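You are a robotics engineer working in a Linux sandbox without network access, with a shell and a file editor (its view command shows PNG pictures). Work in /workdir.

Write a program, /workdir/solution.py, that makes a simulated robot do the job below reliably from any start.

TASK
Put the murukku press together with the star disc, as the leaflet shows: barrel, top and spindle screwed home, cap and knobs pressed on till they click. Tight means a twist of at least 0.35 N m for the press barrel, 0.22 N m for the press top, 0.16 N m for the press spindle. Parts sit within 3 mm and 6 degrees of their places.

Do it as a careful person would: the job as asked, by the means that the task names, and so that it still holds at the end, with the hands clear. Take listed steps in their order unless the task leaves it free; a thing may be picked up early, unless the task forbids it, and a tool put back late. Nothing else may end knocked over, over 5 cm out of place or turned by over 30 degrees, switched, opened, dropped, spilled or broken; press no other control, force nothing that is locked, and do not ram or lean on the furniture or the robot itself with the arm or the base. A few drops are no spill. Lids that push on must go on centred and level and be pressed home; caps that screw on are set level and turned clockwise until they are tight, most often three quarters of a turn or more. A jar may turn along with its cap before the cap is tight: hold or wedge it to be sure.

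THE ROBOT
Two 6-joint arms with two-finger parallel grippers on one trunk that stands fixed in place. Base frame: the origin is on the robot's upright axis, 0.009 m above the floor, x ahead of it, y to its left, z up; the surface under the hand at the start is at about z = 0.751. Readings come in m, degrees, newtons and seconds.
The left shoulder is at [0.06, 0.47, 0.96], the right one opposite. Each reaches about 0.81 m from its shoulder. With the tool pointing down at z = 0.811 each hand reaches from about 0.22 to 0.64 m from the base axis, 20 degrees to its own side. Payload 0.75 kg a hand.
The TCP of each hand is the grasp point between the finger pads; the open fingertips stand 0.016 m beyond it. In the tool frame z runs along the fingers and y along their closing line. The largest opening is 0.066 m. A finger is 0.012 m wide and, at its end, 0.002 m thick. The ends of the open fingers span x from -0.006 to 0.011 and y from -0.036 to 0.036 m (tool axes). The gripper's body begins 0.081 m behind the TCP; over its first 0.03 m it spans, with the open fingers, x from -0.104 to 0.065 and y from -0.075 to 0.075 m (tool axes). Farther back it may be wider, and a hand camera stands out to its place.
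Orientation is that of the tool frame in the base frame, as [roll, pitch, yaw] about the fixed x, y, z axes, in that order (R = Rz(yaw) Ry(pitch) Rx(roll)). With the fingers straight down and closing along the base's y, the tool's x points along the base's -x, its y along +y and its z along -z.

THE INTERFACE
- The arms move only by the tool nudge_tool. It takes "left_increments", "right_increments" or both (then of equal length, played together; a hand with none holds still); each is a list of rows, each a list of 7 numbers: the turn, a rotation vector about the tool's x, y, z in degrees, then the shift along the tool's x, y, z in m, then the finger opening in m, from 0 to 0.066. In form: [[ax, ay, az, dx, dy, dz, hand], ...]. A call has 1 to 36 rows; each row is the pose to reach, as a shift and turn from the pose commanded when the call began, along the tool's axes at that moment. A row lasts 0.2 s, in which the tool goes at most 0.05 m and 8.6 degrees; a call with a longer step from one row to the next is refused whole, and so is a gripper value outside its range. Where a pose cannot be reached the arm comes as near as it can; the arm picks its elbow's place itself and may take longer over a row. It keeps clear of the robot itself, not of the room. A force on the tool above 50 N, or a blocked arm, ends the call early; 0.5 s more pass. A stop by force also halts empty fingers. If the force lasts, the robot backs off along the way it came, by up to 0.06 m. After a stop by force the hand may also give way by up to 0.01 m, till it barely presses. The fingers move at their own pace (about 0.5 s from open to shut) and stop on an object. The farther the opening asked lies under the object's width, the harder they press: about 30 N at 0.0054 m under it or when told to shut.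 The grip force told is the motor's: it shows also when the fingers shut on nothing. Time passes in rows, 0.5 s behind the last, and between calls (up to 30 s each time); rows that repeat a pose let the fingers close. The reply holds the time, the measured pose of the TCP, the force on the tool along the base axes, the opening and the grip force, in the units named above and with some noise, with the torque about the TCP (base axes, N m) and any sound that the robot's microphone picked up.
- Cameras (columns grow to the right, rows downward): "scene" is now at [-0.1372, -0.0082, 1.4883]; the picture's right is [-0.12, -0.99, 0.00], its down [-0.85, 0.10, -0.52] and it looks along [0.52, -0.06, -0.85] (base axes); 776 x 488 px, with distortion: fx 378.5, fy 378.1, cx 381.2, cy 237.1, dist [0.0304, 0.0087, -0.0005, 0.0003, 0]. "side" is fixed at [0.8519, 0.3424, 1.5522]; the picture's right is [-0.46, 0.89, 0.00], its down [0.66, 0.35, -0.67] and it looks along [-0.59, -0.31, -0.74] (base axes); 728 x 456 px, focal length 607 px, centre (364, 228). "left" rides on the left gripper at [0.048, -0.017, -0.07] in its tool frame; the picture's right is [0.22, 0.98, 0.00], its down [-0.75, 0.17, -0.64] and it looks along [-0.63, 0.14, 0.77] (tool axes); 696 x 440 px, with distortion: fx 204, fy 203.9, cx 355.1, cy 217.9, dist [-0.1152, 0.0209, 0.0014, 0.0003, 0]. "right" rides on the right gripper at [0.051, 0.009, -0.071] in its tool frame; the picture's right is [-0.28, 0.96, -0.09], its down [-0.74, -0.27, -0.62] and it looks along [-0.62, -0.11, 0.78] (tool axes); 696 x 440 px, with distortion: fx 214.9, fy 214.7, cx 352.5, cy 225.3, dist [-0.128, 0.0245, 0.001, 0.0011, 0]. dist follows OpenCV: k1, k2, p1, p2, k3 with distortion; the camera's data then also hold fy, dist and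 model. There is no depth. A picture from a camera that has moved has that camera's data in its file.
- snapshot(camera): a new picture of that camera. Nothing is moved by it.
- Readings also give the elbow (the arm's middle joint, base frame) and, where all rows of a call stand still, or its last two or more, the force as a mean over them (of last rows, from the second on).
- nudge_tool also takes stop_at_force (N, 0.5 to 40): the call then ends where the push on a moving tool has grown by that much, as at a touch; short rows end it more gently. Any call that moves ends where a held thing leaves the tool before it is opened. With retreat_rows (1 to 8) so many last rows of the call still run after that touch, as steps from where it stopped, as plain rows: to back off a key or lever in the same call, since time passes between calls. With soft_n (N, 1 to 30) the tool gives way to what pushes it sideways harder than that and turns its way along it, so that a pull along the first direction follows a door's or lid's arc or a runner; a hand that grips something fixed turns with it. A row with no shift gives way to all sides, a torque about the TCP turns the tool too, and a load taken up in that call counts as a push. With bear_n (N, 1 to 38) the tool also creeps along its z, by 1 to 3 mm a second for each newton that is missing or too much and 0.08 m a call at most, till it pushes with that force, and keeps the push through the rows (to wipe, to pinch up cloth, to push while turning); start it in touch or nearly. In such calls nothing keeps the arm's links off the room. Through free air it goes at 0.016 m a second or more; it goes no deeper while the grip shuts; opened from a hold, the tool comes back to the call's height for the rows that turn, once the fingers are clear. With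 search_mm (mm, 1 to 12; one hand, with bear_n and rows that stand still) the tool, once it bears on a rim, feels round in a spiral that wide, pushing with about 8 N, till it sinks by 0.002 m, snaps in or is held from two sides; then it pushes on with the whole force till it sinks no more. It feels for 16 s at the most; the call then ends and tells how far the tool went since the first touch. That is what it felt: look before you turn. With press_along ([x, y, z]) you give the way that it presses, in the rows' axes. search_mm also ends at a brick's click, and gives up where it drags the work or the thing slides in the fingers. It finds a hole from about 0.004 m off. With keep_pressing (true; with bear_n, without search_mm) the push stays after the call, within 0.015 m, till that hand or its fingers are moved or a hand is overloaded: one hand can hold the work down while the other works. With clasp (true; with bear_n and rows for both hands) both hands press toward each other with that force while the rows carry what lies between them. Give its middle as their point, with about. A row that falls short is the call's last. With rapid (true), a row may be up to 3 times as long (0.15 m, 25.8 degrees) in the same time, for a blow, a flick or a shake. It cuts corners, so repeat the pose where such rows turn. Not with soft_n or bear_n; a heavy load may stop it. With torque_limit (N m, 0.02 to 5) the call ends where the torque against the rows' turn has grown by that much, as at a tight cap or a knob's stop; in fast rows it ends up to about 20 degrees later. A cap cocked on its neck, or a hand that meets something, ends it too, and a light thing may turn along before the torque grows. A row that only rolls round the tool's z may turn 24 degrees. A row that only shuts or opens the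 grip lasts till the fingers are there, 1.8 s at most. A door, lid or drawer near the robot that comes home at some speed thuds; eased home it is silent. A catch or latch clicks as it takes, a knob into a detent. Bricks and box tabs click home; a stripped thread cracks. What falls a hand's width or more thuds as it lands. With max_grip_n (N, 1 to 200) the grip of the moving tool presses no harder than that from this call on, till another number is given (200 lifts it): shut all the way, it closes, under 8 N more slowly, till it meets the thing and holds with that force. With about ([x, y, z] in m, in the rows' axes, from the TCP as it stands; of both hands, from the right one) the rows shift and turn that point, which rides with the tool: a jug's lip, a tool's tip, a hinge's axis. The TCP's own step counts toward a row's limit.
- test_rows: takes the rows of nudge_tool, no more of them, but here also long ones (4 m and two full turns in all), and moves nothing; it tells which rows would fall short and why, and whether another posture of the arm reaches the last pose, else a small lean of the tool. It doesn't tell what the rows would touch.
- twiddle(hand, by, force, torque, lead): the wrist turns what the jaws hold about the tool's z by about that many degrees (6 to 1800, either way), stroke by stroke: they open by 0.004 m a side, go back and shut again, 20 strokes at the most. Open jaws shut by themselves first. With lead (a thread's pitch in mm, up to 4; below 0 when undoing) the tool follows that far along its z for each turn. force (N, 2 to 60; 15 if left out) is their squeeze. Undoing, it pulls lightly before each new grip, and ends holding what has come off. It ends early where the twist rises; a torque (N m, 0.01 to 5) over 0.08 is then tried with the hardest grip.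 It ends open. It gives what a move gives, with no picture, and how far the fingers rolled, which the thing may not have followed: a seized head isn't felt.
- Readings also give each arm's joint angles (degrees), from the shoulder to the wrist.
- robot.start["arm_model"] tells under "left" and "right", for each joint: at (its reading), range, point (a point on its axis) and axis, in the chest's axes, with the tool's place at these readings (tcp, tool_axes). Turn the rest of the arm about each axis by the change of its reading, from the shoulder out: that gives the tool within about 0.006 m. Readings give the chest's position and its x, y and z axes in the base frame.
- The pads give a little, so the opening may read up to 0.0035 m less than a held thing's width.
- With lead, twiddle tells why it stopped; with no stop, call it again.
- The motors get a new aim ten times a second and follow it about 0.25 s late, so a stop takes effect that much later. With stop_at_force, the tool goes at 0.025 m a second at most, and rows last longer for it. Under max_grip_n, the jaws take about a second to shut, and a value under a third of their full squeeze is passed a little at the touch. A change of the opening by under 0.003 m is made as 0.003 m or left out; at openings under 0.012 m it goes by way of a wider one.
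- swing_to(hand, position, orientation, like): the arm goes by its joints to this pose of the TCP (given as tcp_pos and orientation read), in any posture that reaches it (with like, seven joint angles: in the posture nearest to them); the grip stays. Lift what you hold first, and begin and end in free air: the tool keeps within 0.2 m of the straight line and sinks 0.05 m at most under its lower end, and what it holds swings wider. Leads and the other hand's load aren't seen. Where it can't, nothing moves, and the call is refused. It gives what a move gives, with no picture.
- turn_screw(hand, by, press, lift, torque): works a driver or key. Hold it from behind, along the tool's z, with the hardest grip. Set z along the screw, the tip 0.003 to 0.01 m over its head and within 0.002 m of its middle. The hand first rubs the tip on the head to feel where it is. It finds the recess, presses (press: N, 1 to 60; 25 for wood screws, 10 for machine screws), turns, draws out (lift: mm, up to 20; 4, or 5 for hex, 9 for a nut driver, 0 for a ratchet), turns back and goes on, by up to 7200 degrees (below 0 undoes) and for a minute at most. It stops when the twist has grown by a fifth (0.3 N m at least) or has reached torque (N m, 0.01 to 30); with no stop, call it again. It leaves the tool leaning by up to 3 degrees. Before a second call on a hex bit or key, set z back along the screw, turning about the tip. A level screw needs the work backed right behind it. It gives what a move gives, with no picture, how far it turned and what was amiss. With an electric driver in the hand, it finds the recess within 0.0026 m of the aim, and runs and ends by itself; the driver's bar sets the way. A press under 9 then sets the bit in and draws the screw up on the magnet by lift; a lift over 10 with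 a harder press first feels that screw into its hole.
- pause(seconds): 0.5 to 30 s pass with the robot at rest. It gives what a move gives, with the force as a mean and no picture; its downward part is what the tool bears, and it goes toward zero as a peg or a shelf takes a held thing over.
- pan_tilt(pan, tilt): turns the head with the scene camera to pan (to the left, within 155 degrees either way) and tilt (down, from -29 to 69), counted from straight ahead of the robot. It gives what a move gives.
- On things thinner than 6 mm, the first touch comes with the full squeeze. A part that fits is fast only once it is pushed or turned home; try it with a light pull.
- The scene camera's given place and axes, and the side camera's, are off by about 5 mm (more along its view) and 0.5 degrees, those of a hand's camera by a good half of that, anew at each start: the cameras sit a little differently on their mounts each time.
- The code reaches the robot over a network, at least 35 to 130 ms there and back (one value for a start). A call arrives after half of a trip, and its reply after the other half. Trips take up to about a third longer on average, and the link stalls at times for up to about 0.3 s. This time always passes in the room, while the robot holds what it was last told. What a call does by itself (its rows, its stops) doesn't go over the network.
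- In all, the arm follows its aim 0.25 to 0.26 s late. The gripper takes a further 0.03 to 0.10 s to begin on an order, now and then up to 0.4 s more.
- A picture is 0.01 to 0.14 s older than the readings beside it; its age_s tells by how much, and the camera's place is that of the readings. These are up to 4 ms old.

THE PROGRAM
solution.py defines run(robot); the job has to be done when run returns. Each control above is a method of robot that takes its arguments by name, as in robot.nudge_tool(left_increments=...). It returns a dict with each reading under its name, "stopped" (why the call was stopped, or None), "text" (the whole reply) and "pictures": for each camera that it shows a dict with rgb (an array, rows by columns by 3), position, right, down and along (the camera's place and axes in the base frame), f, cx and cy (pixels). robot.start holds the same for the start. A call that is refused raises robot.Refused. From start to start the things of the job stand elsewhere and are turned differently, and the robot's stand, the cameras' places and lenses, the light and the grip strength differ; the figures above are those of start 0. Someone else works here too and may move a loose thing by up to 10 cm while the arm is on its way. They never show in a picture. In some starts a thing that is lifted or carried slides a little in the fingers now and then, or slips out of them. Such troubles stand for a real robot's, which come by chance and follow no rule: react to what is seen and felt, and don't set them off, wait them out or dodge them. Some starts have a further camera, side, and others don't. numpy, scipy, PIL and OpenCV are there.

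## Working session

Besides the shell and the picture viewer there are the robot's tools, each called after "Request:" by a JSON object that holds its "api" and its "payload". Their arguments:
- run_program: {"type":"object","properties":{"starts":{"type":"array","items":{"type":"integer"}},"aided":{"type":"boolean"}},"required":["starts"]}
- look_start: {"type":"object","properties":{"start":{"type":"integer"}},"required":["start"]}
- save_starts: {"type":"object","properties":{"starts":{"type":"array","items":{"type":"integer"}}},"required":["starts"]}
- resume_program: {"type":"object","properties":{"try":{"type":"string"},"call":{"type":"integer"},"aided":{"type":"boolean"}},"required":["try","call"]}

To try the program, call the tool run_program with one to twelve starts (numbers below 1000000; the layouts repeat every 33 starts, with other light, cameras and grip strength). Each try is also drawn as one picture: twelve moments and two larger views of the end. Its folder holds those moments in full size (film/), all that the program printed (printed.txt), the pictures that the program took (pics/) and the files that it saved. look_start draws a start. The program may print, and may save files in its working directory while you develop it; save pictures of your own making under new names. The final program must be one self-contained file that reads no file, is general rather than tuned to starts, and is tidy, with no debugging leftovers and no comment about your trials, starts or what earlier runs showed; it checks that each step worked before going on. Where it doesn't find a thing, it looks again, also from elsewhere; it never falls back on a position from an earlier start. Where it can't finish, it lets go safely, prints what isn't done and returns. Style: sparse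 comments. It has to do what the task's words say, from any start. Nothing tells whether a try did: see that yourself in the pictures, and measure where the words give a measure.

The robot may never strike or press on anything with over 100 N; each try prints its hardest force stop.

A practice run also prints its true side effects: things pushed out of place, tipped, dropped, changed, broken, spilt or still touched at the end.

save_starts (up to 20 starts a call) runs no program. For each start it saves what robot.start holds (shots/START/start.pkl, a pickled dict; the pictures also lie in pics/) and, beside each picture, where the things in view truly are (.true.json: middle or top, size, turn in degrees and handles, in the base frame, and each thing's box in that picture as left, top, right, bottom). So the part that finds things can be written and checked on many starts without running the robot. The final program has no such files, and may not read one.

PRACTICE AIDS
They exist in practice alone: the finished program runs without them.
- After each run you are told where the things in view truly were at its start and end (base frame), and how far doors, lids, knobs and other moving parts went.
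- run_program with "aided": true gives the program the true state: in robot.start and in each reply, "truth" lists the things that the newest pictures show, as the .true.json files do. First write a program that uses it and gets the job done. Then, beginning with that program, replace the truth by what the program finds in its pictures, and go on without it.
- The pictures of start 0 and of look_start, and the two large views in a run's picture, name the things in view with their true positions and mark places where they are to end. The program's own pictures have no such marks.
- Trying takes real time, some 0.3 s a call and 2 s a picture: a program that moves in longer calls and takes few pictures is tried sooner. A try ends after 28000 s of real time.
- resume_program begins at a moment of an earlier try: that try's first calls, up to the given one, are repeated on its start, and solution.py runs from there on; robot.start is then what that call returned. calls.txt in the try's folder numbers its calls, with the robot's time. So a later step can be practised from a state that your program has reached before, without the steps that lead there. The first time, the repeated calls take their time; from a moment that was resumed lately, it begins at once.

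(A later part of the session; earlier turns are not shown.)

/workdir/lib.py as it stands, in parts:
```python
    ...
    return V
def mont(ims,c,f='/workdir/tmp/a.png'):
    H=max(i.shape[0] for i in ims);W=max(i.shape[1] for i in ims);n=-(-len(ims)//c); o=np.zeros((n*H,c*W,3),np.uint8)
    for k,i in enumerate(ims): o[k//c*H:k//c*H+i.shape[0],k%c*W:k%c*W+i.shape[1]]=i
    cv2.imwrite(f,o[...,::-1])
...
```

Request:
{"api": "run_program", "payload": {"starts": [251,196,266,272,278,288,293]}}

```text
start 251: the program ran to its end; ended at 2035 s after 1158 calls; force stops 0; side effects: none; picture: runs/052_start251/film.png
truly, at the start (base frame, m): press stand middle [0.378, -0.14, 0.798], turned -86.0 degrees; star disc middle [0.339, 0.096, 0.776], turned -94.0 degrees; press piston middle [0.418, 0.105, 0.803], turned 26.0 degrees; cross handle middle [0.441, -0.422, 0.779], turned -69.0 degrees; press barrel middle [0.449, 0.213, 0.79], turned 54.0 degrees; press top middle [0.405, 0.024, 0.783], turned -3.0 degrees; press spindle middle [0.319, -0.515, 0.769], turned 86.0 degrees; spindle cap middle [0.27, -0.126, 0.765], turned 134.0 degrees; wooden knob middle [0.464, -0.283, 0.779], turned 144.0 degrees; wooden knob middle [0.261, -0.445, 0.779], turned -99.0 degrees; ribbon disc middle [0.333, 0.021, 0.776], turned -93.0 degrees; disc board middle [0.385, 0.09, 0.766], turned -93.0 degrees; pinhole disc middle [0.341, 0.164, 0.776], turned -93.0 degrees; murukku leaflet middle [0.575, -0.026, 0.891], turned -95.0 degrees; spindle board middle [0.385, -0.373, 0.778], turned -109.0 degrees
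truly, at the end (base frame, m): press stand middle [0.375, -0.134, 0.798], turned -171.0 degrees; star disc middle [0.374, -0.135, 0.826], turned 87.0 degrees; press piston middle [0.375, -0.134, 0.865], turned -122.0 degrees; cross handle middle [0.376, -0.134, 0.979], turned -176.0 degrees; press barrel middle [0.375, -0.134, 0.866], turned 160.0 degrees; press top middle [0.375, -0.134, 0.909], turned 55.0 degrees; press spindle middle [0.375, -0.134, 0.944], turned 127.0 degrees; spindle cap middle [0.375, -0.134, 0.985], turned -114.0 degrees; wooden knob middle [0.321, -0.138, 0.991], turned -83.0 degrees; wooden knob middle [0.43, -0.13, 0.991], turned -69.0 degrees; press lever middle [0.486, 0.576, 0.826], turned to -0.0 degrees (shut 0.0, open 140.0); press plate middle [0.458, 0.555, 0.792], turned to -0.0 degrees (shut 0.0, open 112.0); puri press middle [0.457, 0.555, 0.793], turned -54.0 degrees; spindle board middle [0.38, -0.372, 0.778], turned -107.0 degrees; bottle cap middle [0.478, -0.64, 0.777], turned 27.0 degrees
truly, parts that move: press lever turns from 0 (shut) to 140 (open) degrees: -0 at the start, -0 to -0 on the way, -0 at the end; press plate turns from 0 (shut) to 112 (open) degrees: -0 at the start, -0 to -0 on the way, -0 at the end
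knob: it could not be picked up
The press is put together.

start 196: the program ran to its end; ended at 2014 s after 1151 calls; force stops 0; side effects: none; picture: runs/052_start196/film.png
truly, at the start (base frame, m): press stand middle [0.379, -0.102, 0.795], turned -85.0 degrees; star disc middle [0.318, 0.122, 0.777], turned -76.0 degrees; press piston middle [0.407, 0.112, 0.802], turned -67.0 degrees; cross handle middle [0.484, -0.346, 0.77], turned -84.0 degrees; press barrel middle [0.41, 0.223, 0.791], turned 69.0 degrees; press top middle [0.437, 0.043, 0.782], turned -11.0 degrees; press spindle middle [0.251, -0.061, 0.768], turned -105.0 degrees; spindle cap middle [0.257, -0.367, 0.764], turned 53.0 degrees; wooden knob middle [0.442, -0.272, 0.777], turned -65.0 degrees; wooden knob middle [0.237, -0.418, 0.77], turned -104.0 degrees; spindle board middle [0.365, -0.304, 0.777], turned -99.0 degrees; ribbon disc middle [0.32, 0.052, 0.778], turned -93.0 degrees; disc board middle [0.376, 0.122, 0.767], turned -93.0 degrees; pinhole disc middle [0.327, 0.198, 0.777], turned -93.0 degrees; murukku leaflet middle [0.568, 0.015, 0.891], turned -93.0 degrees; big kneading bowl middle [0.705, -0.304, 0.814], turned -93.0 degrees
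truly, at the end (base frame, m): press stand middle [0.374, -0.1, 0.795], turned 123.0 degrees; star disc middle [0.373, -0.1, 0.821], turned 57.0 degrees; press piston middle [0.375, -0.1, 0.857], turned -135.0 degrees; cross handle middle [0.374, -0.1, 0.963], turned 45.0 degrees; press barrel middle [0.374, -0.1, 0.859], turned -134.0 degrees; press top middle [0.374, -0.1, 0.899], turned -118.0 degrees; press spindle middle [0.374, -0.1, 0.931], turned -74.0 degrees; spindle cap middle [0.374, -0.1, 0.97], turned -60.0 degrees; wooden knob middle [0.411, -0.064, 0.975], turned -96.0 degrees; wooden knob middle [0.338, -0.135, 0.975], turned -86.0 degrees; press lever middle [0.456, 0.568, 0.826], turned to -0.0 degrees (shut 0.0, open 140.0); press plate middle [0.432, 0.594, 0.792], turned to -0.0 degrees (shut 0.0, open 112.0); puri press middle [0.433, 0.595, 0.793], turned -139.0 degrees; spindle board middle [0.365, -0.304, 0.777], turned -99.0 degrees; bottle cap middle [0.503, -0.603, 0.777], turned -1.0 degrees; pinhole disc middle [0.327, 0.198, 0.777], turned -93.0 degrees
truly, parts that move: press lever turns from 0 (shut) to 140 (open) degrees: -0 at the start, -0 to -0 on the way, -0 at the end; press plate turns from 0 (shut) to 112 (open) degrees: -0 at the start, -0 to -0 on the way, -0 at the end
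handle: it slipped out of the fingers
The press is put together.

start 266: the program ran to its end; ended at 1871 s after 1022 calls; force stops 2, the hardest at 50 N; side effects: none; picture: runs/052_start266/film.png
truly, at the start (base frame, m): press stand middle [0.43, 0.033, 0.804], turned -79.0 degrees; star disc middle [0.346, 0.22, 0.786], turned -72.0 degrees; press piston middle [0.436, 0.278, 0.811], turned 55.0 degrees; cross handle middle [0.559, -0.28, 0.786], turned -8.0 degrees; press barrel middle [0.358, 0.411, 0.793], turned 109.0 degrees; press top middle [0.445, 0.168, 0.791], turned -19.0 degrees; press spindle middle [0.436, -0.36, 0.776], turned 157.0 degrees; spindle cap middle [0.344, -0.042, 0.772], turned 151.0 degrees; wooden knob middle [0.329, 0.068, 0.778], turned 170.0 degrees; wooden knob middle [0.561, -0.172, 0.786], turned -122.0 degrees; pinhole disc middle [0.334, 0.288, 0.786], turned -80.0 degrees; disc board middle [0.393, 0.225, 0.776], turned -80.0 degrees; spindle board middle [0.483, -0.198, 0.785], turned -92.0 degrees; ribbon disc middle [0.359, 0.145, 0.786], turned -80.0 degrees; murukku leaflet middle [0.607, 0.163, 0.899], turned -81.0 degrees; flowered water bottle middle [0.789, 0.133, 0.903], turned -113.0 degrees
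truly, at the end (base frame, m): press stand middle [0.415, 0.038, 0.804], turned -94.0 degrees; star disc middle [0.416, 0.038, 0.83], turned 154.0 degrees; press piston middle [0.416, 0.038, 0.867], turned -42.0 degrees; cross handle middle [0.415, 0.038, 0.975], turned 43.0 degrees; press barrel middle [0.415, 0.038, 0.868], turned -139.0 degrees; press top middle [0.415, 0.038, 0.909], turned 139.0 degrees; press spindle middle [0.415, 0.038, 0.943], turned -134.0 degrees; spindle cap middle [0.415, 0.038, 0.982], turned 115.0 degrees; wooden knob middle [0.377, 0.002, 0.987], turned 151.0 degrees; wooden knob middle [0.454, 0.073, 0.987], turned -70.0 degrees; press lever middle [0.396, 0.69, 0.834], turned to -0.0 degrees (shut 0.0, open 140.0); press plate middle [0.361, 0.685, 0.8], turned to -0.0 degrees (shut 0.0, open 112.0); puri press middle [0.36, 0.686, 0.8], turned -83.0 degrees; pinhole disc middle [0.334, 0.288, 0.786], turned -80.0 degrees; disc board middle [0.393, 0.225, 0.776], turned -80.0 degrees
truly, parts that move: press lever turns from 0 (shut) to 140 (open) degrees: -0 at the start, -0 to -0 on the way, -0 at the end; press plate turns from 0 (shut) to 112 (open) degrees: -0 at the start, -0 to -0 on the way, -0 at the end
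The press is put together.

start 272: the program ran to its end; ended at 1763 s after 1003 calls; force stops 0; side effects: none; picture: runs/052_start272/film.png
truly, at the start (base frame, m): press stand middle [0.388, -0.134, 0.79], turned -87.0 degrees; star disc middle [0.363, 0.091, 0.771], turned 78.0 degrees; press piston middle [0.477, 0.105, 0.796], turned -35.0 degrees; cross handle middle [0.369, -0.475, 0.772], turned -68.0 degrees; press barrel middle [0.465, 0.252, 0.779], turned 165.0 degrees; press top middle [0.437, 0.024, 0.776], turned 55.0 degrees; press spindle middle [0.377, -0.284, 0.77], turned -124.0 degrees; spindle cap middle [0.255, -0.251, 0.758], turned -67.0 degrees; wooden knob middle [0.272, -0.135, 0.764], turned -131.0 degrees; wooden knob middle [0.298, -0.38, 0.772], turned -155.0 degrees; pinhole disc middle [0.377, 0.17, 0.771], turned -101.0 degrees; ribbon disc middle [0.349, 0.019, 0.771], turned -101.0 degrees; disc board middle [0.415, 0.085, 0.761], turned -101.0 degrees; spindle board middle [0.357, -0.36, 0.771], turned -111.0 degrees; murukku leaflet middle [0.598, -0.041, 0.885], turned -101.0 degrees; big kneading bowl middle [0.69, -0.376, 0.812], turned -101.0 degrees
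truly, at the end (base frame, m): press stand middle [0.388, -0.134, 0.79], turned -87.0 degrees; star disc middle [0.389, -0.135, 0.817], turned -9.0 degrees; press piston middle [0.389, -0.134, 0.854], turned -99.0 degrees; cross handle middle [0.388, -0.134, 0.964], turned 136.0 degrees; press barrel middle [0.388, -0.134, 0.856], turned 113.0 degrees; press top middle [0.388, -0.134, 0.897], turned 100.0 degrees; press spindle middle [0.388, -0.134, 0.93], turned -106.0 degrees; spindle cap middle [0.388, -0.134, 0.97], turned 152.0 degrees; wooden knob middle [0.35, -0.097, 0.975], turned -152.0 degrees; wooden knob middle [0.426, -0.171, 0.975], turned -70.0 degrees; spindle board middle [0.357, -0.36, 0.771], turned -111.0 degrees; press lever middle [0.561, 0.508, 0.82], turned to -0.0 degrees (shut 0.0, open 140.0); bottle cap middle [0.436, -0.642, 0.771], turned -19.0 degrees; press plate middle [0.539, 0.536, 0.786], turned to -0.0 degrees (shut 0.0, open 112.0); puri press middle [0.539, 0.537, 0.786], turned -143.0 degrees
truly, parts that move: press lever turns from 0 (shut) to 140 (open) degrees: -0 at the start, -0 to -0 on the way, -0 at the end; press plate turns from 0 (shut) to 112 (open) degrees: -0 at the start, -0 to -0 on the way, -0 at the end
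The press is put together.

start 278: the program ran to its end; ended at 1751 s after 1042 calls; force stops 0; side effects: none; picture: runs/052_start278/film.png
truly, at the start (base frame, m): press stand middle [0.396, -0.091, 0.791], turned -82.0 degrees; star disc middle [0.385, 0.112, 0.774], turned 91.0 degrees; press piston middle [0.473, 0.113, 0.798], turned 20.0 degrees; cross handle middle [0.345, -0.288, 0.774], turned 39.0 degrees; press barrel middle [0.514, 0.238, 0.781], turned -40.0 degrees; press top middle [0.472, 0.033, 0.778], turned 32.0 degrees; press spindle middle [0.39, -0.378, 0.772], turned 45.0 degrees; spindle cap middle [0.497, -0.254, 0.768], turned -157.0 degrees; wooden knob middle [0.552, -0.263, 0.765], turned -165.0 degrees; wooden knob middle [0.411, -0.446, 0.766], turned 0.0 degrees; ribbon disc middle [0.383, 0.037, 0.774], turned -96.0 degrees; pinhole disc middle [0.398, 0.182, 0.774], turned -96.0 degrees; disc board middle [0.442, 0.104, 0.763], turned -96.0 degrees; spindle board middle [0.411, -0.313, 0.773], turned -97.0 degrees; murukku leaflet middle [0.64, -0.01, 0.887], turned -95.0 degrees
truly, at the end (base frame, m): press stand middle [0.404, -0.085, 0.791], turned 97.0 degrees; star disc middle [0.402, -0.086, 0.818], turned -36.0 degrees; press piston middle [0.403, -0.085, 0.854], turned -168.0 degrees; cross handle middle [0.404, -0.085, 0.961], turned 151.0 degrees; press barrel middle [0.404, -0.085, 0.855], turned -24.0 degrees; press top middle [0.404, -0.085, 0.896], turned -93.0 degrees; press spindle middle [0.404, -0.085, 0.928], turned -88.0 degrees; spindle cap middle [0.404, -0.085, 0.967], turned -85.0 degrees; wooden knob middle [0.359, -0.06, 0.972], turned -167.0 degrees; wooden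 knob middle [0.448, -0.111, 0.972], turned -76.0 degrees; press lever middle [0.553, 0.553, 0.822], turned to -0.0 degrees (shut 0.0, open 140.0); press plate middle [0.522, 0.569, 0.788], turned to -0.0 degrees (shut 0.0, open 112.0); puri press middle [0.522, 0.57, 0.788], turned -117.0 degrees; spindle board middle [0.411, -0.313, 0.773], turned -97.0 degrees; bottle cap middle [0.54, -0.607, 0.772], turned -79.0 degrees
truly, parts that move: press lever turns from 0 (shut) to 140 (open) degrees: -0 at the start, -0 to -0 on the way, -0 at the end; press plate turns from 0 (shut) to 112 (open) degrees: -0 at the start, -0 to -0 on the way, -0 at the end
top: it does not go in
The press is put together.

start 288: the program ran to its end; ended at 1868 s after 1119 calls; force stops 0; side effects: none; picture: runs/052_start288/film.png
truly, at the start (base frame, m): press stand middle [0.421, -0.015, 0.797], turned -104.0 degrees; star disc middle [0.412, 0.197, 0.774], turned -80.0 degrees; press piston middle [0.504, 0.217, 0.802], turned -105.0 degrees; cross handle middle [0.505, -0.24, 0.769], turned 73.0 degrees; press barrel middle [0.548, 0.36, 0.785], turned 153.0 degrees; press top middle [0.503, 0.126, 0.781], turned 147.0 degrees; press spindle middle [0.416, -0.362, 0.773], turned -75.0 degrees; spindle cap middle [0.34, 0.196, 0.763], turned 8.0 degrees; wooden knob middle [0.289, -0.381, 0.768], turned -20.0 degrees; wooden knob middle [0.467, -0.141, 0.777], turned 30.0 degrees; ribbon disc middle [0.396, 0.124, 0.774], turned -101.0 degrees; disc board middle [0.461, 0.189, 0.765], turned -101.0 degrees; pinhole disc middle [0.425, 0.274, 0.774], turned -101.0 degrees; spindle board middle [0.378, -0.236, 0.777], turned -100.0 degrees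; murukku leaflet middle [0.636, 0.056, 0.889], turned -101.0 degrees; big kneading bowl middle [0.727, -0.279, 0.815], turned -101.0 degrees
truly, at the end (base frame, m): press stand middle [0.415, -0.02, 0.797], turned -169.0 degrees; star disc middle [0.415, -0.02, 0.825], turned -112.0 degrees; press piston middle [0.415, -0.019, 0.865], turned 162.0 degrees; cross handle middle [0.415, -0.019, 0.98], turned -128.0 degrees; press barrel middle [0.415, -0.02, 0.866], turned -27.0 degrees; press top middle [0.415, -0.02, 0.91], turned 84.0 degrees; press spindle middle [0.415, -0.02, 0.945], turned -6.0 degrees; spindle cap middle [0.415, -0.02, 0.987], turned -80.0 degrees; wooden knob middle [0.449, 0.024, 0.993], turned -177.0 degrees; wooden knob middle [0.381, -0.063, 0.993], turned 148.0 degrees; bottle cap middle [0.479, -0.536, 0.775], turned -13.0 degrees; pinhole disc middle [0.425, 0.274, 0.774], turned -101.0 degrees; press plate middle [0.57, 0.64, 0.79], turned to -0.0 degrees (shut 0.0, open 112.0); spindle board middle [0.378, -0.236, 0.777], turned -100.0 degrees; press lever middle [0.602, 0.654, 0.824], turned to -0.0 degrees (shut 0.0, open 140.0); puri press middle [0.569, 0.641, 0.791], turned -70.0 degrees
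truly, parts that move: press plate turns from 0 (shut) to 112 (open) degrees: -0 at the start, -0 to -0 on the way, -0 at the end; press lever turns from 0 (shut) to 140 (open) degrees: -0 at the start, -0 to -0 on the way, -0 at the end
The press is put together.

start 293: the program ran to its end; ended at 1713 s after 890 calls; force stops 0; side effects: none; picture: runs/052_start293/film.png
truly, at the start (base frame, m): press stand middle [0.307, -0.061, 0.79], turned -80.0 degrees; star disc middle [0.272, 0.138, 0.773], turned -99.0 degrees; press piston middle [0.358, 0.178, 0.797], turned -98.0 degrees; cross handle middle [0.368, -0.276, 0.773], turned 39.0 degrees; press barrel middle [0.358, 0.333, 0.779], turned 109.0 degrees; press top middle [0.349, 0.071, 0.777], turned -12.0 degrees; press spindle middle [0.256, -0.488, 0.763], turned -79.0 degrees; spindle cap middle [0.254, -0.331, 0.767], turned -47.0 degrees; wooden knob middle [0.265, -0.175, 0.767], turned 146.0 degrees; wooden knob middle [0.349, -0.196, 0.772], turned -145.0 degrees; ribbon disc middle [0.268, 0.062, 0.773], turned -92.0 degrees; murukku leaflet middle [0.517, 0.036, 0.887], turned -92.0 degrees; disc board middle [0.323, 0.139, 0.763], turned -92.0 degrees; pinhole disc middle [0.273, 0.22, 0.773], turned -92.0 degrees; spindle board middle [0.319, -0.294, 0.772], turned -93.0 degrees; big kneading bowl middle [0.66, -0.281, 0.809], turned -92.0 degrees
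truly, at the end (base frame, m): press stand middle [0.326, -0.064, 0.79], turned -104.0 degrees; star disc middle [0.327, -0.065, 0.816], turned -10.0 degrees; press piston middle [0.326, -0.064, 0.851], turned 160.0 degrees; cross handle middle [0.326, -0.064, 0.955], turned -123.0 degrees; press barrel middle [0.326, -0.064, 0.852], turned -39.0 degrees; press top middle [0.326, -0.064, 0.892], turned 116.0 degrees; press spindle middle [0.326, -0.064, 0.924], turned 118.0 degrees; spindle cap middle [0.326, -0.064, 0.961], turned -158.0 degrees; wooden knob middle [0.299, -0.106, 0.966], turned -123.0 degrees; wooden knob middle [0.353, -0.022, 0.966], turned 164.0 degrees; press lever middle [0.394, 0.619, 0.821], turned to -0.0 degrees (shut 0.0, open 140.0); press plate middle [0.36, 0.612, 0.787], turned to -0.0 degrees (shut 0.0, open 112.0); puri press middle [0.359, 0.613, 0.788], turned -80.0 degrees; bottle cap middle [0.459, -0.564, 0.772], turned 15.0 degrees; spindle board middle [0.319, -0.294, 0.772], turned -93.0 degrees; pinhole disc middle [0.273, 0.22, 0.773], turned -92.0 degrees
truly, parts that move: press lever turns from 0 (shut) to 140 (open) degrees: -0 at the start, -0 to -0 on the way, -0 at the end; press plate turns from 0 (shut) to 112 (open) degrees: -0 at the start, -0 to -0 on the way, -0 at the end
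The press is put together.
```

Request:
{"api": "run_program", "payload": {"starts": [300,304,309,314,319,324,329]}}

```text
start 300: the simulator could not run this start; take another

start 304: the program ran to its end; ended at 1824 s after 1003 calls; force stops 1, the hardest at 50 N; side effects: none; picture: runs/053_start304/film.png
truly, at the start (base frame, m): press stand middle [0.432, -0.031, 0.791], turned -77.0 degrees; star disc middle [0.361, 0.181, 0.771], turned -59.0 degrees; press piston middle [0.474, 0.244, 0.797], turned -28.0 degrees; cross handle middle [0.411, -0.419, 0.77], turned -82.0 degrees; press barrel middle [0.454, 0.326, 0.783], turned 110.0 degrees; press top middle [0.466, 0.113, 0.777], turned -97.0 degrees; press spindle middle [0.548, -0.307, 0.766], turned -23.0 degrees; spindle cap middle [0.339, -0.378, 0.759], turned -96.0 degrees; wooden knob middle [0.434, -0.171, 0.772], turned -38.0 degrees; wooden knob middle [0.366, -0.327, 0.772], turned -88.0 degrees; ribbon disc middle [0.37, 0.111, 0.771], turned -87.0 degrees; disc board middle [0.413, 0.188, 0.762], turned -87.0 degrees; pinhole disc middle [0.361, 0.259, 0.771], turned -87.0 degrees; murukku leaflet middle [0.619, 0.101, 0.886], turned -88.0 degrees; spindle board middle [0.446, -0.268, 0.772], turned -85.0 degrees
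truly, at the end (base frame, m): press stand middle [0.429, -0.052, 0.791], turned -150.0 degrees; star disc middle [0.429, -0.053, 0.817], turned -52.0 degrees; press piston middle [0.429, -0.052, 0.854], turned -163.0 degrees; cross handle middle [0.429, -0.052, 0.961], turned -169.0 degrees; press barrel middle [0.429, -0.052, 0.855], turned 81.0 degrees; press top middle [0.429, -0.052, 0.896], turned -132.0 degrees; press spindle middle [0.429, -0.052, 0.928], turned 133.0 degrees; spindle cap middle [0.429, -0.052, 0.967], turned 171.0 degrees; wooden knob middle [0.378, -0.062, 0.972], turned -167.0 degrees; wooden knob middle [0.48, -0.042, 0.972], turned -87.0 degrees; press lever middle [0.45, 0.638, 0.821], turned to -0.0 degrees (shut 0.0, open 140.0); press plate middle [0.419, 0.653, 0.787], turned to -0.0 degrees (shut 0.0, open 112.0); puri press middle [0.419, 0.654, 0.787], turned -117.0 degrees; pinhole disc middle [0.362, 0.259, 0.771], turned -87.0 degrees; spindle board middle [0.446, -0.268, 0.772], turned -85.0 degrees; bottle cap middle [0.596, -0.513, 0.772], turned 2.0 degrees
truly, parts that move: press lever turns from 0 (shut) to 140 (open) degrees: -0 at the start, -0 to -0 on the way, -0 at the end; press plate turns from 0 (shut) to 112 (open) degrees: -0 at the start, -0 to -0 on the way, -0 at the end
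The press is put together.

start 309: the program ran to its end; ended at 1881 s after 1114 calls; force stops 0; side effects: none; picture: runs/053_start309/film.png
truly, at the start (base frame, m): press stand middle [0.435, 0.034, 0.807], turned -92.0 degrees; star disc middle [0.362, 0.245, 0.787], turned -91.0 degrees; press piston middle [0.43, 0.309, 0.814], turned 137.0 degrees; cross handle middle [0.383, -0.169, 0.787], turned -110.0 degrees; press barrel middle [0.353, 0.405, 0.796], turned 147.0 degrees; press top middle [0.447, 0.17, 0.793], turned -68.0 degrees; press spindle middle [0.48, -0.09, 0.787], turned 102.0 degrees; spindle cap middle [0.528, -0.072, 0.783], turned 119.0 degrees; wooden knob middle [0.62, -0.222, 0.78], turned -11.0 degrees; wooden knob middle [0.508, -0.28, 0.788], turned -172.0 degrees; ribbon disc middle [0.37, 0.172, 0.787], turned -86.0 degrees; disc board middle [0.417, 0.252, 0.777], turned -86.0 degrees; pinhole disc middle [0.359, 0.325, 0.787], turned -86.0 degrees; murukku leaflet middle [0.629, 0.172, 0.901], turned -84.0 degrees; spindle board middle [0.49, -0.187, 0.788], turned -81.0 degrees
truly, at the end (base frame, m): press stand middle [0.43, 0.041, 0.807], turned -127.0 degrees; star disc middle [0.431, 0.04, 0.835], turned 101.0 degrees; press piston middle [0.431, 0.041, 0.874], turned -163.0 degrees; cross handle middle [0.431, 0.041, 0.987], turned 44.0 degrees; press barrel middle [0.43, 0.041, 0.875], turned 171.0 degrees; press top middle [0.43, 0.041, 0.918], turned 83.0 degrees; press spindle middle [0.43, 0.041, 0.953], turned -137.0 degrees; spindle cap middle [0.43, 0.041, 0.994], turned 84.0 degrees; wooden knob middle [0.47, 0.078, 0.999], turned 110.0 degrees; wooden knob middle [0.391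, 0.003, 0.999], turned 108.0 degrees; pinhole disc middle [0.359, 0.325, 0.787], turned -86.0 degrees; press lever middle [0.432, 0.721, 0.836], turned to -0.0 degrees (shut 0.0, open 140.0); press plate middle [0.397, 0.723, 0.802], turned to -0.0 degrees (shut 0.0, open 112.0); puri press middle [0.396, 0.724, 0.802], turned -96.0 degrees; disc board middle [0.417, 0.252, 0.777], turned -86.0 degrees; ribbon disc middle [0.37, 0.172, 0.787], turned -86.0 degrees
truly, parts that move: press lever turns from 0 (shut) to 140 (open) degrees: -0 at the start, -0 to -0 on the way, -0 at the end; press plate turns from 0 (shut) to 112 (open) degrees: -0 at the start, -0 to -0 on the way, -0 at the end
barrel: it does not sit in its place
The press is put together.

start 314: the program ran to its end; ended at 1136 s after 714 calls; force stops 0; side effects: none; picture: runs/053_start314/film.png
truly, at the start (base frame, m): press stand middle [0.516, -0.059, 0.806], turned -69.0 degrees; star disc middle [0.405, 0.146, 0.787], turned 113.0 degrees; press piston middle [0.502, 0.098, 0.812], turned 91.0 degrees; cross handle middle [0.516, -0.383, 0.789], turned 39.0 degrees; press barrel middle [0.502, 0.316, 0.795], turned -117.0 degrees; press top middle [0.346, 0.301, 0.785], turned 22.0 degrees; press spindle middle [0.727, -0.211, 0.779], turned -5.0 degrees; spindle cap middle [0.519, -0.32, 0.783], turned -26.0 degrees; wooden knob middle [0.467, -0.296, 0.783], turned -148.0 degrees; wooden knob middle [0.689, -0.312, 0.78], turned -85.0 degrees; ribbon disc middle [0.426, 0.067, 0.787], turned -75.0 degrees; pinhole disc middle [0.388, 0.215, 0.787], turned -75.0 degrees; disc board middle [0.452, 0.153, 0.777], turned -75.0 degrees; murukku leaflet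 middle [0.667, 0.108, 0.902], turned -75.0 degrees
truly, at the end (base frame, m): press stand middle [0.511, -0.063, 0.806], turned -72.0 degrees; star disc middle [0.512, -0.063, 0.832], turned 43.0 degrees; press piston middle [0.511, -0.063, 0.868], turned 22.0 degrees; cross handle middle [0.516, -0.383, 0.789], turned 39.0 degrees; press barrel middle [0.511, -0.063, 0.869], turned 117.0 degrees; press top middle [0.511, -0.063, 0.909], turned -73.0 degrees; press spindle middle [0.727, -0.211, 0.779], turned -5.0 degrees; spindle cap middle [0.519, -0.32, 0.783], turned -26.0 degrees; wooden knob middle [0.467, -0.296, 0.783], turned -148.0 degrees; wooden knob middle [0.689, -0.312, 0.78], turned -85.0 degrees; press lever middle [0.388, 0.58, 0.837], turned to -0.0 degrees (shut 0.0, open 140.0); press plate middle [0.359, 0.599, 0.803], turned to -0.0 degrees (shut 0.0, open 112.0); puri press middle [0.359, 0.6, 0.803], turned -125.0 degrees; pinhole disc middle [0.387, 0.214, 0.787], turned -75.0 degrees
truly, parts that move: press lever turns from 0 (shut) to 140 (open) degrees: -0 at the start, -0 to -0 on the way, -0 at the end; press plate turns from 0 (shut) to 112 (open) degrees: -0 at the start, -0 to -0 on the way, -0 at the end
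spindle: no hand can take hold of it
spindle: no hand can take hold of it
spindle: it is not to be seen
spindle: it is not to be seen
spindle: it is not to be seen
spindle: it is not to be seen
spindle: it is not to be seen
Stopped: the spindle could not be fitted. Not done: spindle, handle, cap, knob, knob

start 319: the program ran to its end; ended at 1201 s after 689 calls; force stops 0; side effects: none; picture: runs/053_start319/film.png
truly, at the start (base frame, m): press stand middle [0.42, -0.059, 0.79], turned -69.0 degrees; star disc middle [0.38, 0.16, 0.771], turned -91.0 degrees; press piston middle [0.51, 0.327, 0.788], turned 14.0 degrees; cross handle middle [0.477, -0.242, 0.772], turned -158.0 degrees; press barrel middle [0.463, 0.232, 0.798], turned 172.0 degrees; press top middle [0.464, 0.118, 0.776], turned 172.0 degrees; press spindle middle [0.548, -0.346, 0.762], turned 24.0 degrees; spindle cap middle [0.326, -0.409, 0.758], turned 18.0 degrees; wooden knob middle [0.538, -0.289, 0.763], turned 102.0 degrees; wooden knob middle [0.297, -0.342, 0.763], turned -100.0 degrees; ribbon disc middle [0.374, 0.088, 0.771], turned -91.0 degrees; pinhole disc middle [0.376, 0.23, 0.771], turned -91.0 degrees; disc board middle [0.428, 0.158, 0.761], turned -91.0 degrees; spindle board middle [0.422, -0.277, 0.771], turned -92.0 degrees; murukku leaflet middle [0.631, 0.049, 0.885], turned -93.0 degrees
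truly, at the end (base frame, m): press stand middle [0.425, -0.111, 0.793], turned -151.0 degrees; star disc middle [0.423, -0.11, 0.82], turned 89.0 degrees; press piston middle [0.423, -0.106, 0.857], turned -97.0 degrees; cross handle middle [0.474, -0.248, 0.772], turned -156.0 degrees; press barrel middle [0.423, -0.106, 0.858], turned -177.0 degrees; press top middle [0.464, 0.118, 0.776], turned 172.0 degrees; press spindle middle [0.548, -0.346, 0.762], turned 24.0 degrees; spindle cap middle [0.326, -0.409, 0.758], turned 18.0 degrees; wooden knob middle [0.538, -0.289, 0.763], turned 102.0 degrees; wooden knob middle [0.297, -0.342, 0.763], turned -100.0 degrees; press lever middle [0.514, 0.594, 0.819], turned to -0.0 degrees (shut 0.0, open 140.0); press plate middle [0.484, 0.613, 0.785], turned to -0.0 degrees (shut 0.0, open 112.0); puri press middle [0.484, 0.614, 0.786], turned -124.0 degrees; bottle cap middle [0.561, -0.566, 0.77], turned -24.0 degrees; spindle board middle [0.42, -0.283, 0.771], turned -91.0 degrees; pinhole disc middle [0.376, 0.23, 0.771], turned -91.0 degrees
truly, parts that move: press lever turns from 0 (shut) to 140 (open) degrees: -0 at the start, -0 to -0 on the way, -0 at the end; press plate turns from 0 (shut) to 112 (open) degrees: -0 at the start, -0 to -0 on the way, -0 at the end
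piston: it does not sit in its place
piston: it does not sit in its place
piston: it does not sit in its place
piston: it does not sit in its place
piston: it does not sit in its place
piston: it does not sit in its place
piston: it does not sit in its place
Stopped: the piston could not be fitted. Not done: piston, top, spindle, handle, cap, knob, knob

start 324: the program ran to its end; ended at 2103 s after 1248 calls; force stops 0; side effects: none; picture: runs/053_start324/film.png
truly, at the start (base frame, m): press stand middle [0.488, -0.003, 0.805], turned -122.0 degrees; star disc middle [0.493, 0.214, 0.785], turned 70.0 degrees; press piston middle [0.572, 0.179, 0.812], turned -90.0 degrees; cross handle middle [0.494, -0.374, 0.787], turned -87.0 degrees; press barrel middle [0.572, 0.266, 0.802], turned 69.0 degrees; press top middle [0.524, 0.379, 0.783], turned -139.0 degrees; press spindle middle [0.387, -0.237, 0.784], turned -103.0 degrees; spindle cap middle [0.417, -0.2, 0.78], turned 171.0 degrees; wooden knob middle [0.462, -0.163, 0.786], turned 99.0 degrees; wooden knob middle [0.489, -0.254, 0.786], turned -147.0 degrees; spindle board middle [0.443, -0.252, 0.786], turned -104.0 degrees; ribbon disc middle [0.473, 0.143, 0.785], turned -102.0 degrees; pinhole disc middle [0.502, 0.283, 0.785], turned -102.0 degrees; disc board middle [0.533, 0.203, 0.775], turned -102.0 degrees
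truly, at the end (base frame, m): press stand middle [0.475, -0.019, 0.805], turned 131.0 degrees; star disc middle [0.475, -0.02, 0.834], turned -114.0 degrees; press piston middle [0.475, -0.019, 0.873], turned -99.0 degrees; cross handle middle [0.475, -0.019, 0.987], turned -136.0 degrees; press barrel middle [0.475, -0.019, 0.874], turned -171.0 degrees; press top middle [0.475, -0.019, 0.917], turned -102.0 degrees; press spindle middle [0.475, -0.019, 0.952], turned -76.0 degrees; spindle cap middle [0.475, -0.019, 0.994], turned 108.0 degrees; wooden knob middle [0.514, 0.019, 0.999], turned -101.0 degrees; wooden knob middle [0.435, -0.058, 0.999], turned 170.0 degrees; bottle cap middle [0.527, -0.527, 0.784], turned 20.0 degrees; pinhole disc middle [0.502, 0.283, 0.785], turned -102.0 degrees; spindle board middle [0.447, -0.25, 0.786], turned -104.0 degrees
truly, parts that move: press lever turns from 0 (shut) to 140 (open) degrees: -0 at the start, -0 to -0 on the way, -0 at the end; press plate turns from 0 (shut) to 112 (open) degrees: -0 at the start, -0 to -0 on the way, -0 at the end
piston: it slipped out of the fingers
The press is put together.

start 329: the program ran to its end; ended at 1975 s after 1314 calls; force stops 0; side effects: mp base is still touched; picture: runs/053_start329/film.png
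truly, at the start (base frame, m): press stand middle [0.362, -0.032, 0.804], turned -80.0 degrees; star disc middle [0.329, 0.191, 0.783], turned -113.0 degrees; press piston middle [0.434, 0.182, 0.81], turned 13.0 degrees; cross handle middle [0.354, -0.358, 0.785], turned -61.0 degrees; press barrel middle [0.436, 0.352, 0.792], turned -26.0 degrees; press top middle [0.395, 0.115, 0.789], turned -57.0 degrees; press spindle middle [0.487, -0.177, 0.777], turned 108.0 degrees; spindle cap middle [0.261, -0.388, 0.771], turned 111.0 degrees; wooden knob middle [0.337, -0.164, 0.784], turned 62.0 degrees; wooden knob middle [0.255, -0.151, 0.776], turned 98.0 degrees; ribbon disc middle [0.325, 0.12, 0.783], turned -97.0 degrees; disc board middle [0.38, 0.188, 0.773], turned -97.0 degrees; pinhole disc middle [0.343, 0.267, 0.783], turned -97.0 degrees; spindle board middle [0.365, -0.246, 0.784], turned -101.0 degrees; murukku leaflet middle [0.583, 0.079, 0.897], turned -93.0 degrees; big kneading bowl middle [0.712, -0.243, 0.82], turned -93.0 degrees
truly, at the end (base frame, m): press stand middle [0.235, -0.04, 0.801], turned -47.0 degrees; star disc middle [0.228, -0.038, 0.828], turned 149.0 degrees; press piston middle [0.219, -0.039, 0.866], turned -25.0 degrees; cross handle middle [0.353, -0.359, 0.785], turned -61.0 degrees; press barrel middle [0.22, -0.039, 0.868], turned -141.0 degrees; press top middle [0.21, -0.038, 0.91], turned 9.0 degrees; press spindle middle [0.371, 0.124, 0.783], turned 154.0 degrees; spindle cap middle [0.261, -0.388, 0.771], turned 111.0 degrees; wooden knob middle [0.336, -0.165, 0.784], turned 62.0 degrees; wooden knob middle [0.255, -0.151, 0.776], turned 98.0 degrees; press lever middle [0.47, 0.668, 0.832], turned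 to -0.0 degrees (shut 0.0, open 140.0); press plate middle [0.441, 0.648, 0.798], turned to -0.0 degrees (shut 0.0, open 112.0); puri press middle [0.44, 0.649, 0.798], turned -57.0 degrees; bottle cap middle [0.498, -0.53, 0.783], turned -45.0 degrees; pinhole disc middle [0.343, 0.267, 0.783], turned -97.0 degrees; spindle board middle [0.363, -0.246, 0.784], turned -100.0 degrees
truly, parts that move: press lever turns from 0 (shut) to 140 (open) degrees: -0 at the start, -0 to -0 on the way, -0 at the end; press plate turns from 0 (shut) to 112 (open) degrees: -0 at the start, -0 to -0 on the way, -0 at the end
spindle: the press is not where it was
spindle: the stand is not to be seen
spindle: the stand is not to be seen
spindle: the stand is not to be seen
spindle: the stand is not to be seen
spindle: the stand is not to be seen
spindle: the stand is not to be seen
Stopped: the spindle could not be fitted. Not done: spindle, handle, cap, knob, knob
```

View /workdir/runs/053_start329/film.png

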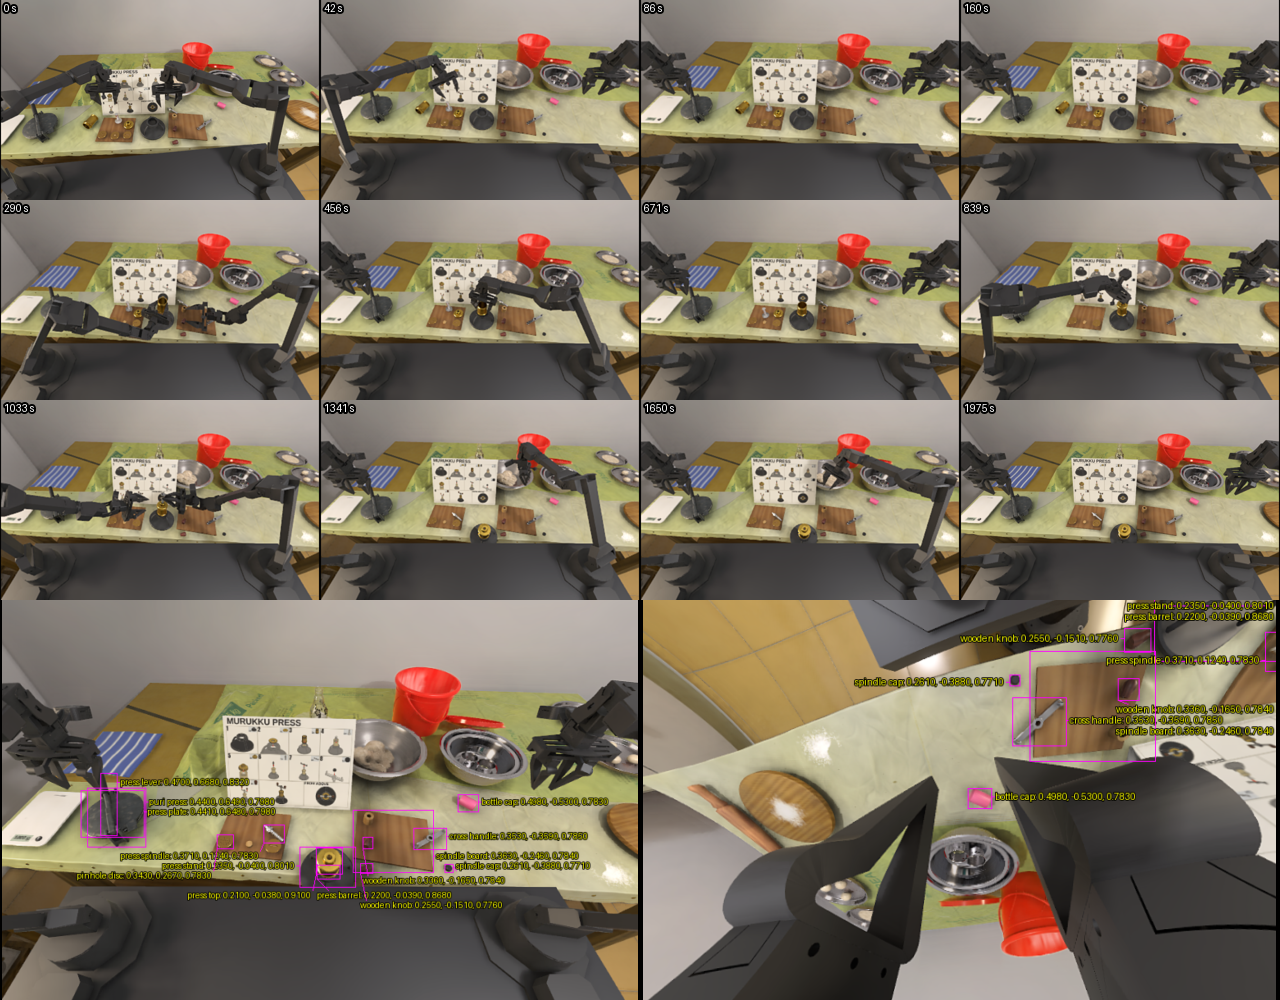

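Request:
{"api": "save_starts", "payload": {"starts": [314,319,329]}}

```text
shots/314: start.pkl, pics/000_scene.true.json, pics/000_right.true.json, pics/000_left.true.json, pics/000_side.true.json
shots/319: start.pkl, pics/000_scene.true.json, pics/000_right.true.json, pics/000_left.true.json, pics/000_side.true.json
shots/329: start.pkl, pics/000_scene.true.json, pics/000_right.true.json, pics/000_left.true.json, pics/000_side.true.json
```

```bash
cd /workdir; for s in 329 319; do ls runs/053_start$s/pics/*.png | sed 's/.*\///; s/.png//; s/_left/L/; s/_right/R/' | sort -n | sed -n 33,175p | tr '\n' ' '; echo; echo; done
```

```text
143R 152L 154L 168L 169R 172L 173R 179L 180R 192L 194L 209L 210R 212L 213R 231L 232R 235L 236R 246L 247R 252L 253R 266R 275R 287R 299R 309R 333L 334R 345L 353L 357L 361L 365L 370L 374L 378L 382L 387L 391L 395L 399L 405R 410R 414R 418R 422R 426R 430R 434R 439R 443R 447R 452R 460L 462L 475L 476R 479L 480R 504L 505R 510L 511R 522L 524L 538L 539R 542L 543R 553L 554R 557L 558R 580L 581R 586L 587R 597R 605R 614R 623R 646L 647R 658R 660R 676L 677R 679L 680R 691L 692R 698L 699R 711R 725L 729L 733L 737L 741L 745L 749L 753L 757L 762L 766L 770L 776R 780R 784R 788R 792R 796R 800R 804R 808R 813R 817R 821R 833L 837L 841L 845L 849L 853L 857L 862L 866L 870L 874L 878L 884R 888R 892R 896R 900R 904R 908R 913R 917R 921R 925R 

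143R 151L 153L 167L 168R 171L 172R 180L 181R 192L 194L 207L 208R 211L 212R 218L 219R 224L 225R 237R 250R 257R 268R 285R 295R 305R 329L 330R 340L 342L 356L 357R 359L 360R 378L 379R 381L 382R 399L 400R 402L 403R 421L 422R 424L 425R 436L 437R 440L 441R 456L 457R 462L 463R 484L 485R 504L 505R 525L 526R 545L 546R 566L 567R 586L 587R 607L 608R 626L 627R 651L 652R 671L 672R 694L 695R 714L 715R 735L 736R 
```

```bash
cd /workdir && cat > tmp/pm.py <<'EOF'
"""pm.py run cols scale n n n..: montage of pictures"""
import sys,glob,cv2,numpy as np
d,c,s=sys.argv[1],int(sys.argv[2]),float(sys.argv[3]); ims=[]
for n in sys.argv[4:]:
    f=glob.glob('/workdir/runs/%s/pics/%03d_*.png'%(d,int(n)))[0]; im=cv2.resize(cv2.imread(f),None,fx=s,fy=s,interpolation=cv2.INTER_AREA)
    cv2.putText(im,f.split('/')[-1][:-4],(4,16),0,.55,(0,255,255),2); ims.append(im)
while len(ims)%c: ims.append(0*ims[0])
cv2.imwrite('/workdir/tmp/a.png',np.vstack([np.hstack(ims[i:i+c]) for i in range(0,len(ims),c)]))
EOF
./py tmp/pm.py 053_start329 3 0.62 647 658 676 677 680 691 692 698 699 711 725 776; awk '$1>=668 && $1<=720 {printf "%s:%s:%s ", $1,$2,substr($4,1,3)}' runs/053_start329/calls.txt
```

```text
668:1103.9:sna 669:1106.0:nud 670:1106.8:swi 671:1107.9:pau 672:1107.9:sna 673:1110.0:nud 674:1110.7:swi 675:1111.8:pau 676:1111.9:sna 677:1115.3:nud 678:1116.1:swi 679:1117.2:pau 680:1117.3:sna 681:1119.3:nud 682:1120.1:swi 683:1121.2:pau 684:1121.2:sna 685:1125.1:nud 686:1125.9:swi 687:1127.0:pau 688:1127.0:sna 689:1130.8:nud 690:1131.5:swi 691:1132.6:pau 692:1132.7:sna 693:1136.5:nud 694:1137.3:swi 695:1138.4:pau 696:1138.4:sna 697:1141.5:nud 698:1142.2:swi 699:1143.3:pau 700:1143.4:sna 701:1146.4:nud 702:1147.2:swi 703:1148.3:pau 704:1148.3:sna 705:1152.8:nud 706:1153.6:swi 707:1154.7:pau 708:1154.7:sna 709:1157.5:nud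 710:1158.4:swi 711:1159.4:pau 712:1159.5:sna 713:1162.9:nud 714:1163.7:swi 715:1167.1:nud 716:1167.9:swi 717:1169.0:pau 718:1169.0:sna 719:1171.7:nud 720:1172.4:swi 
```

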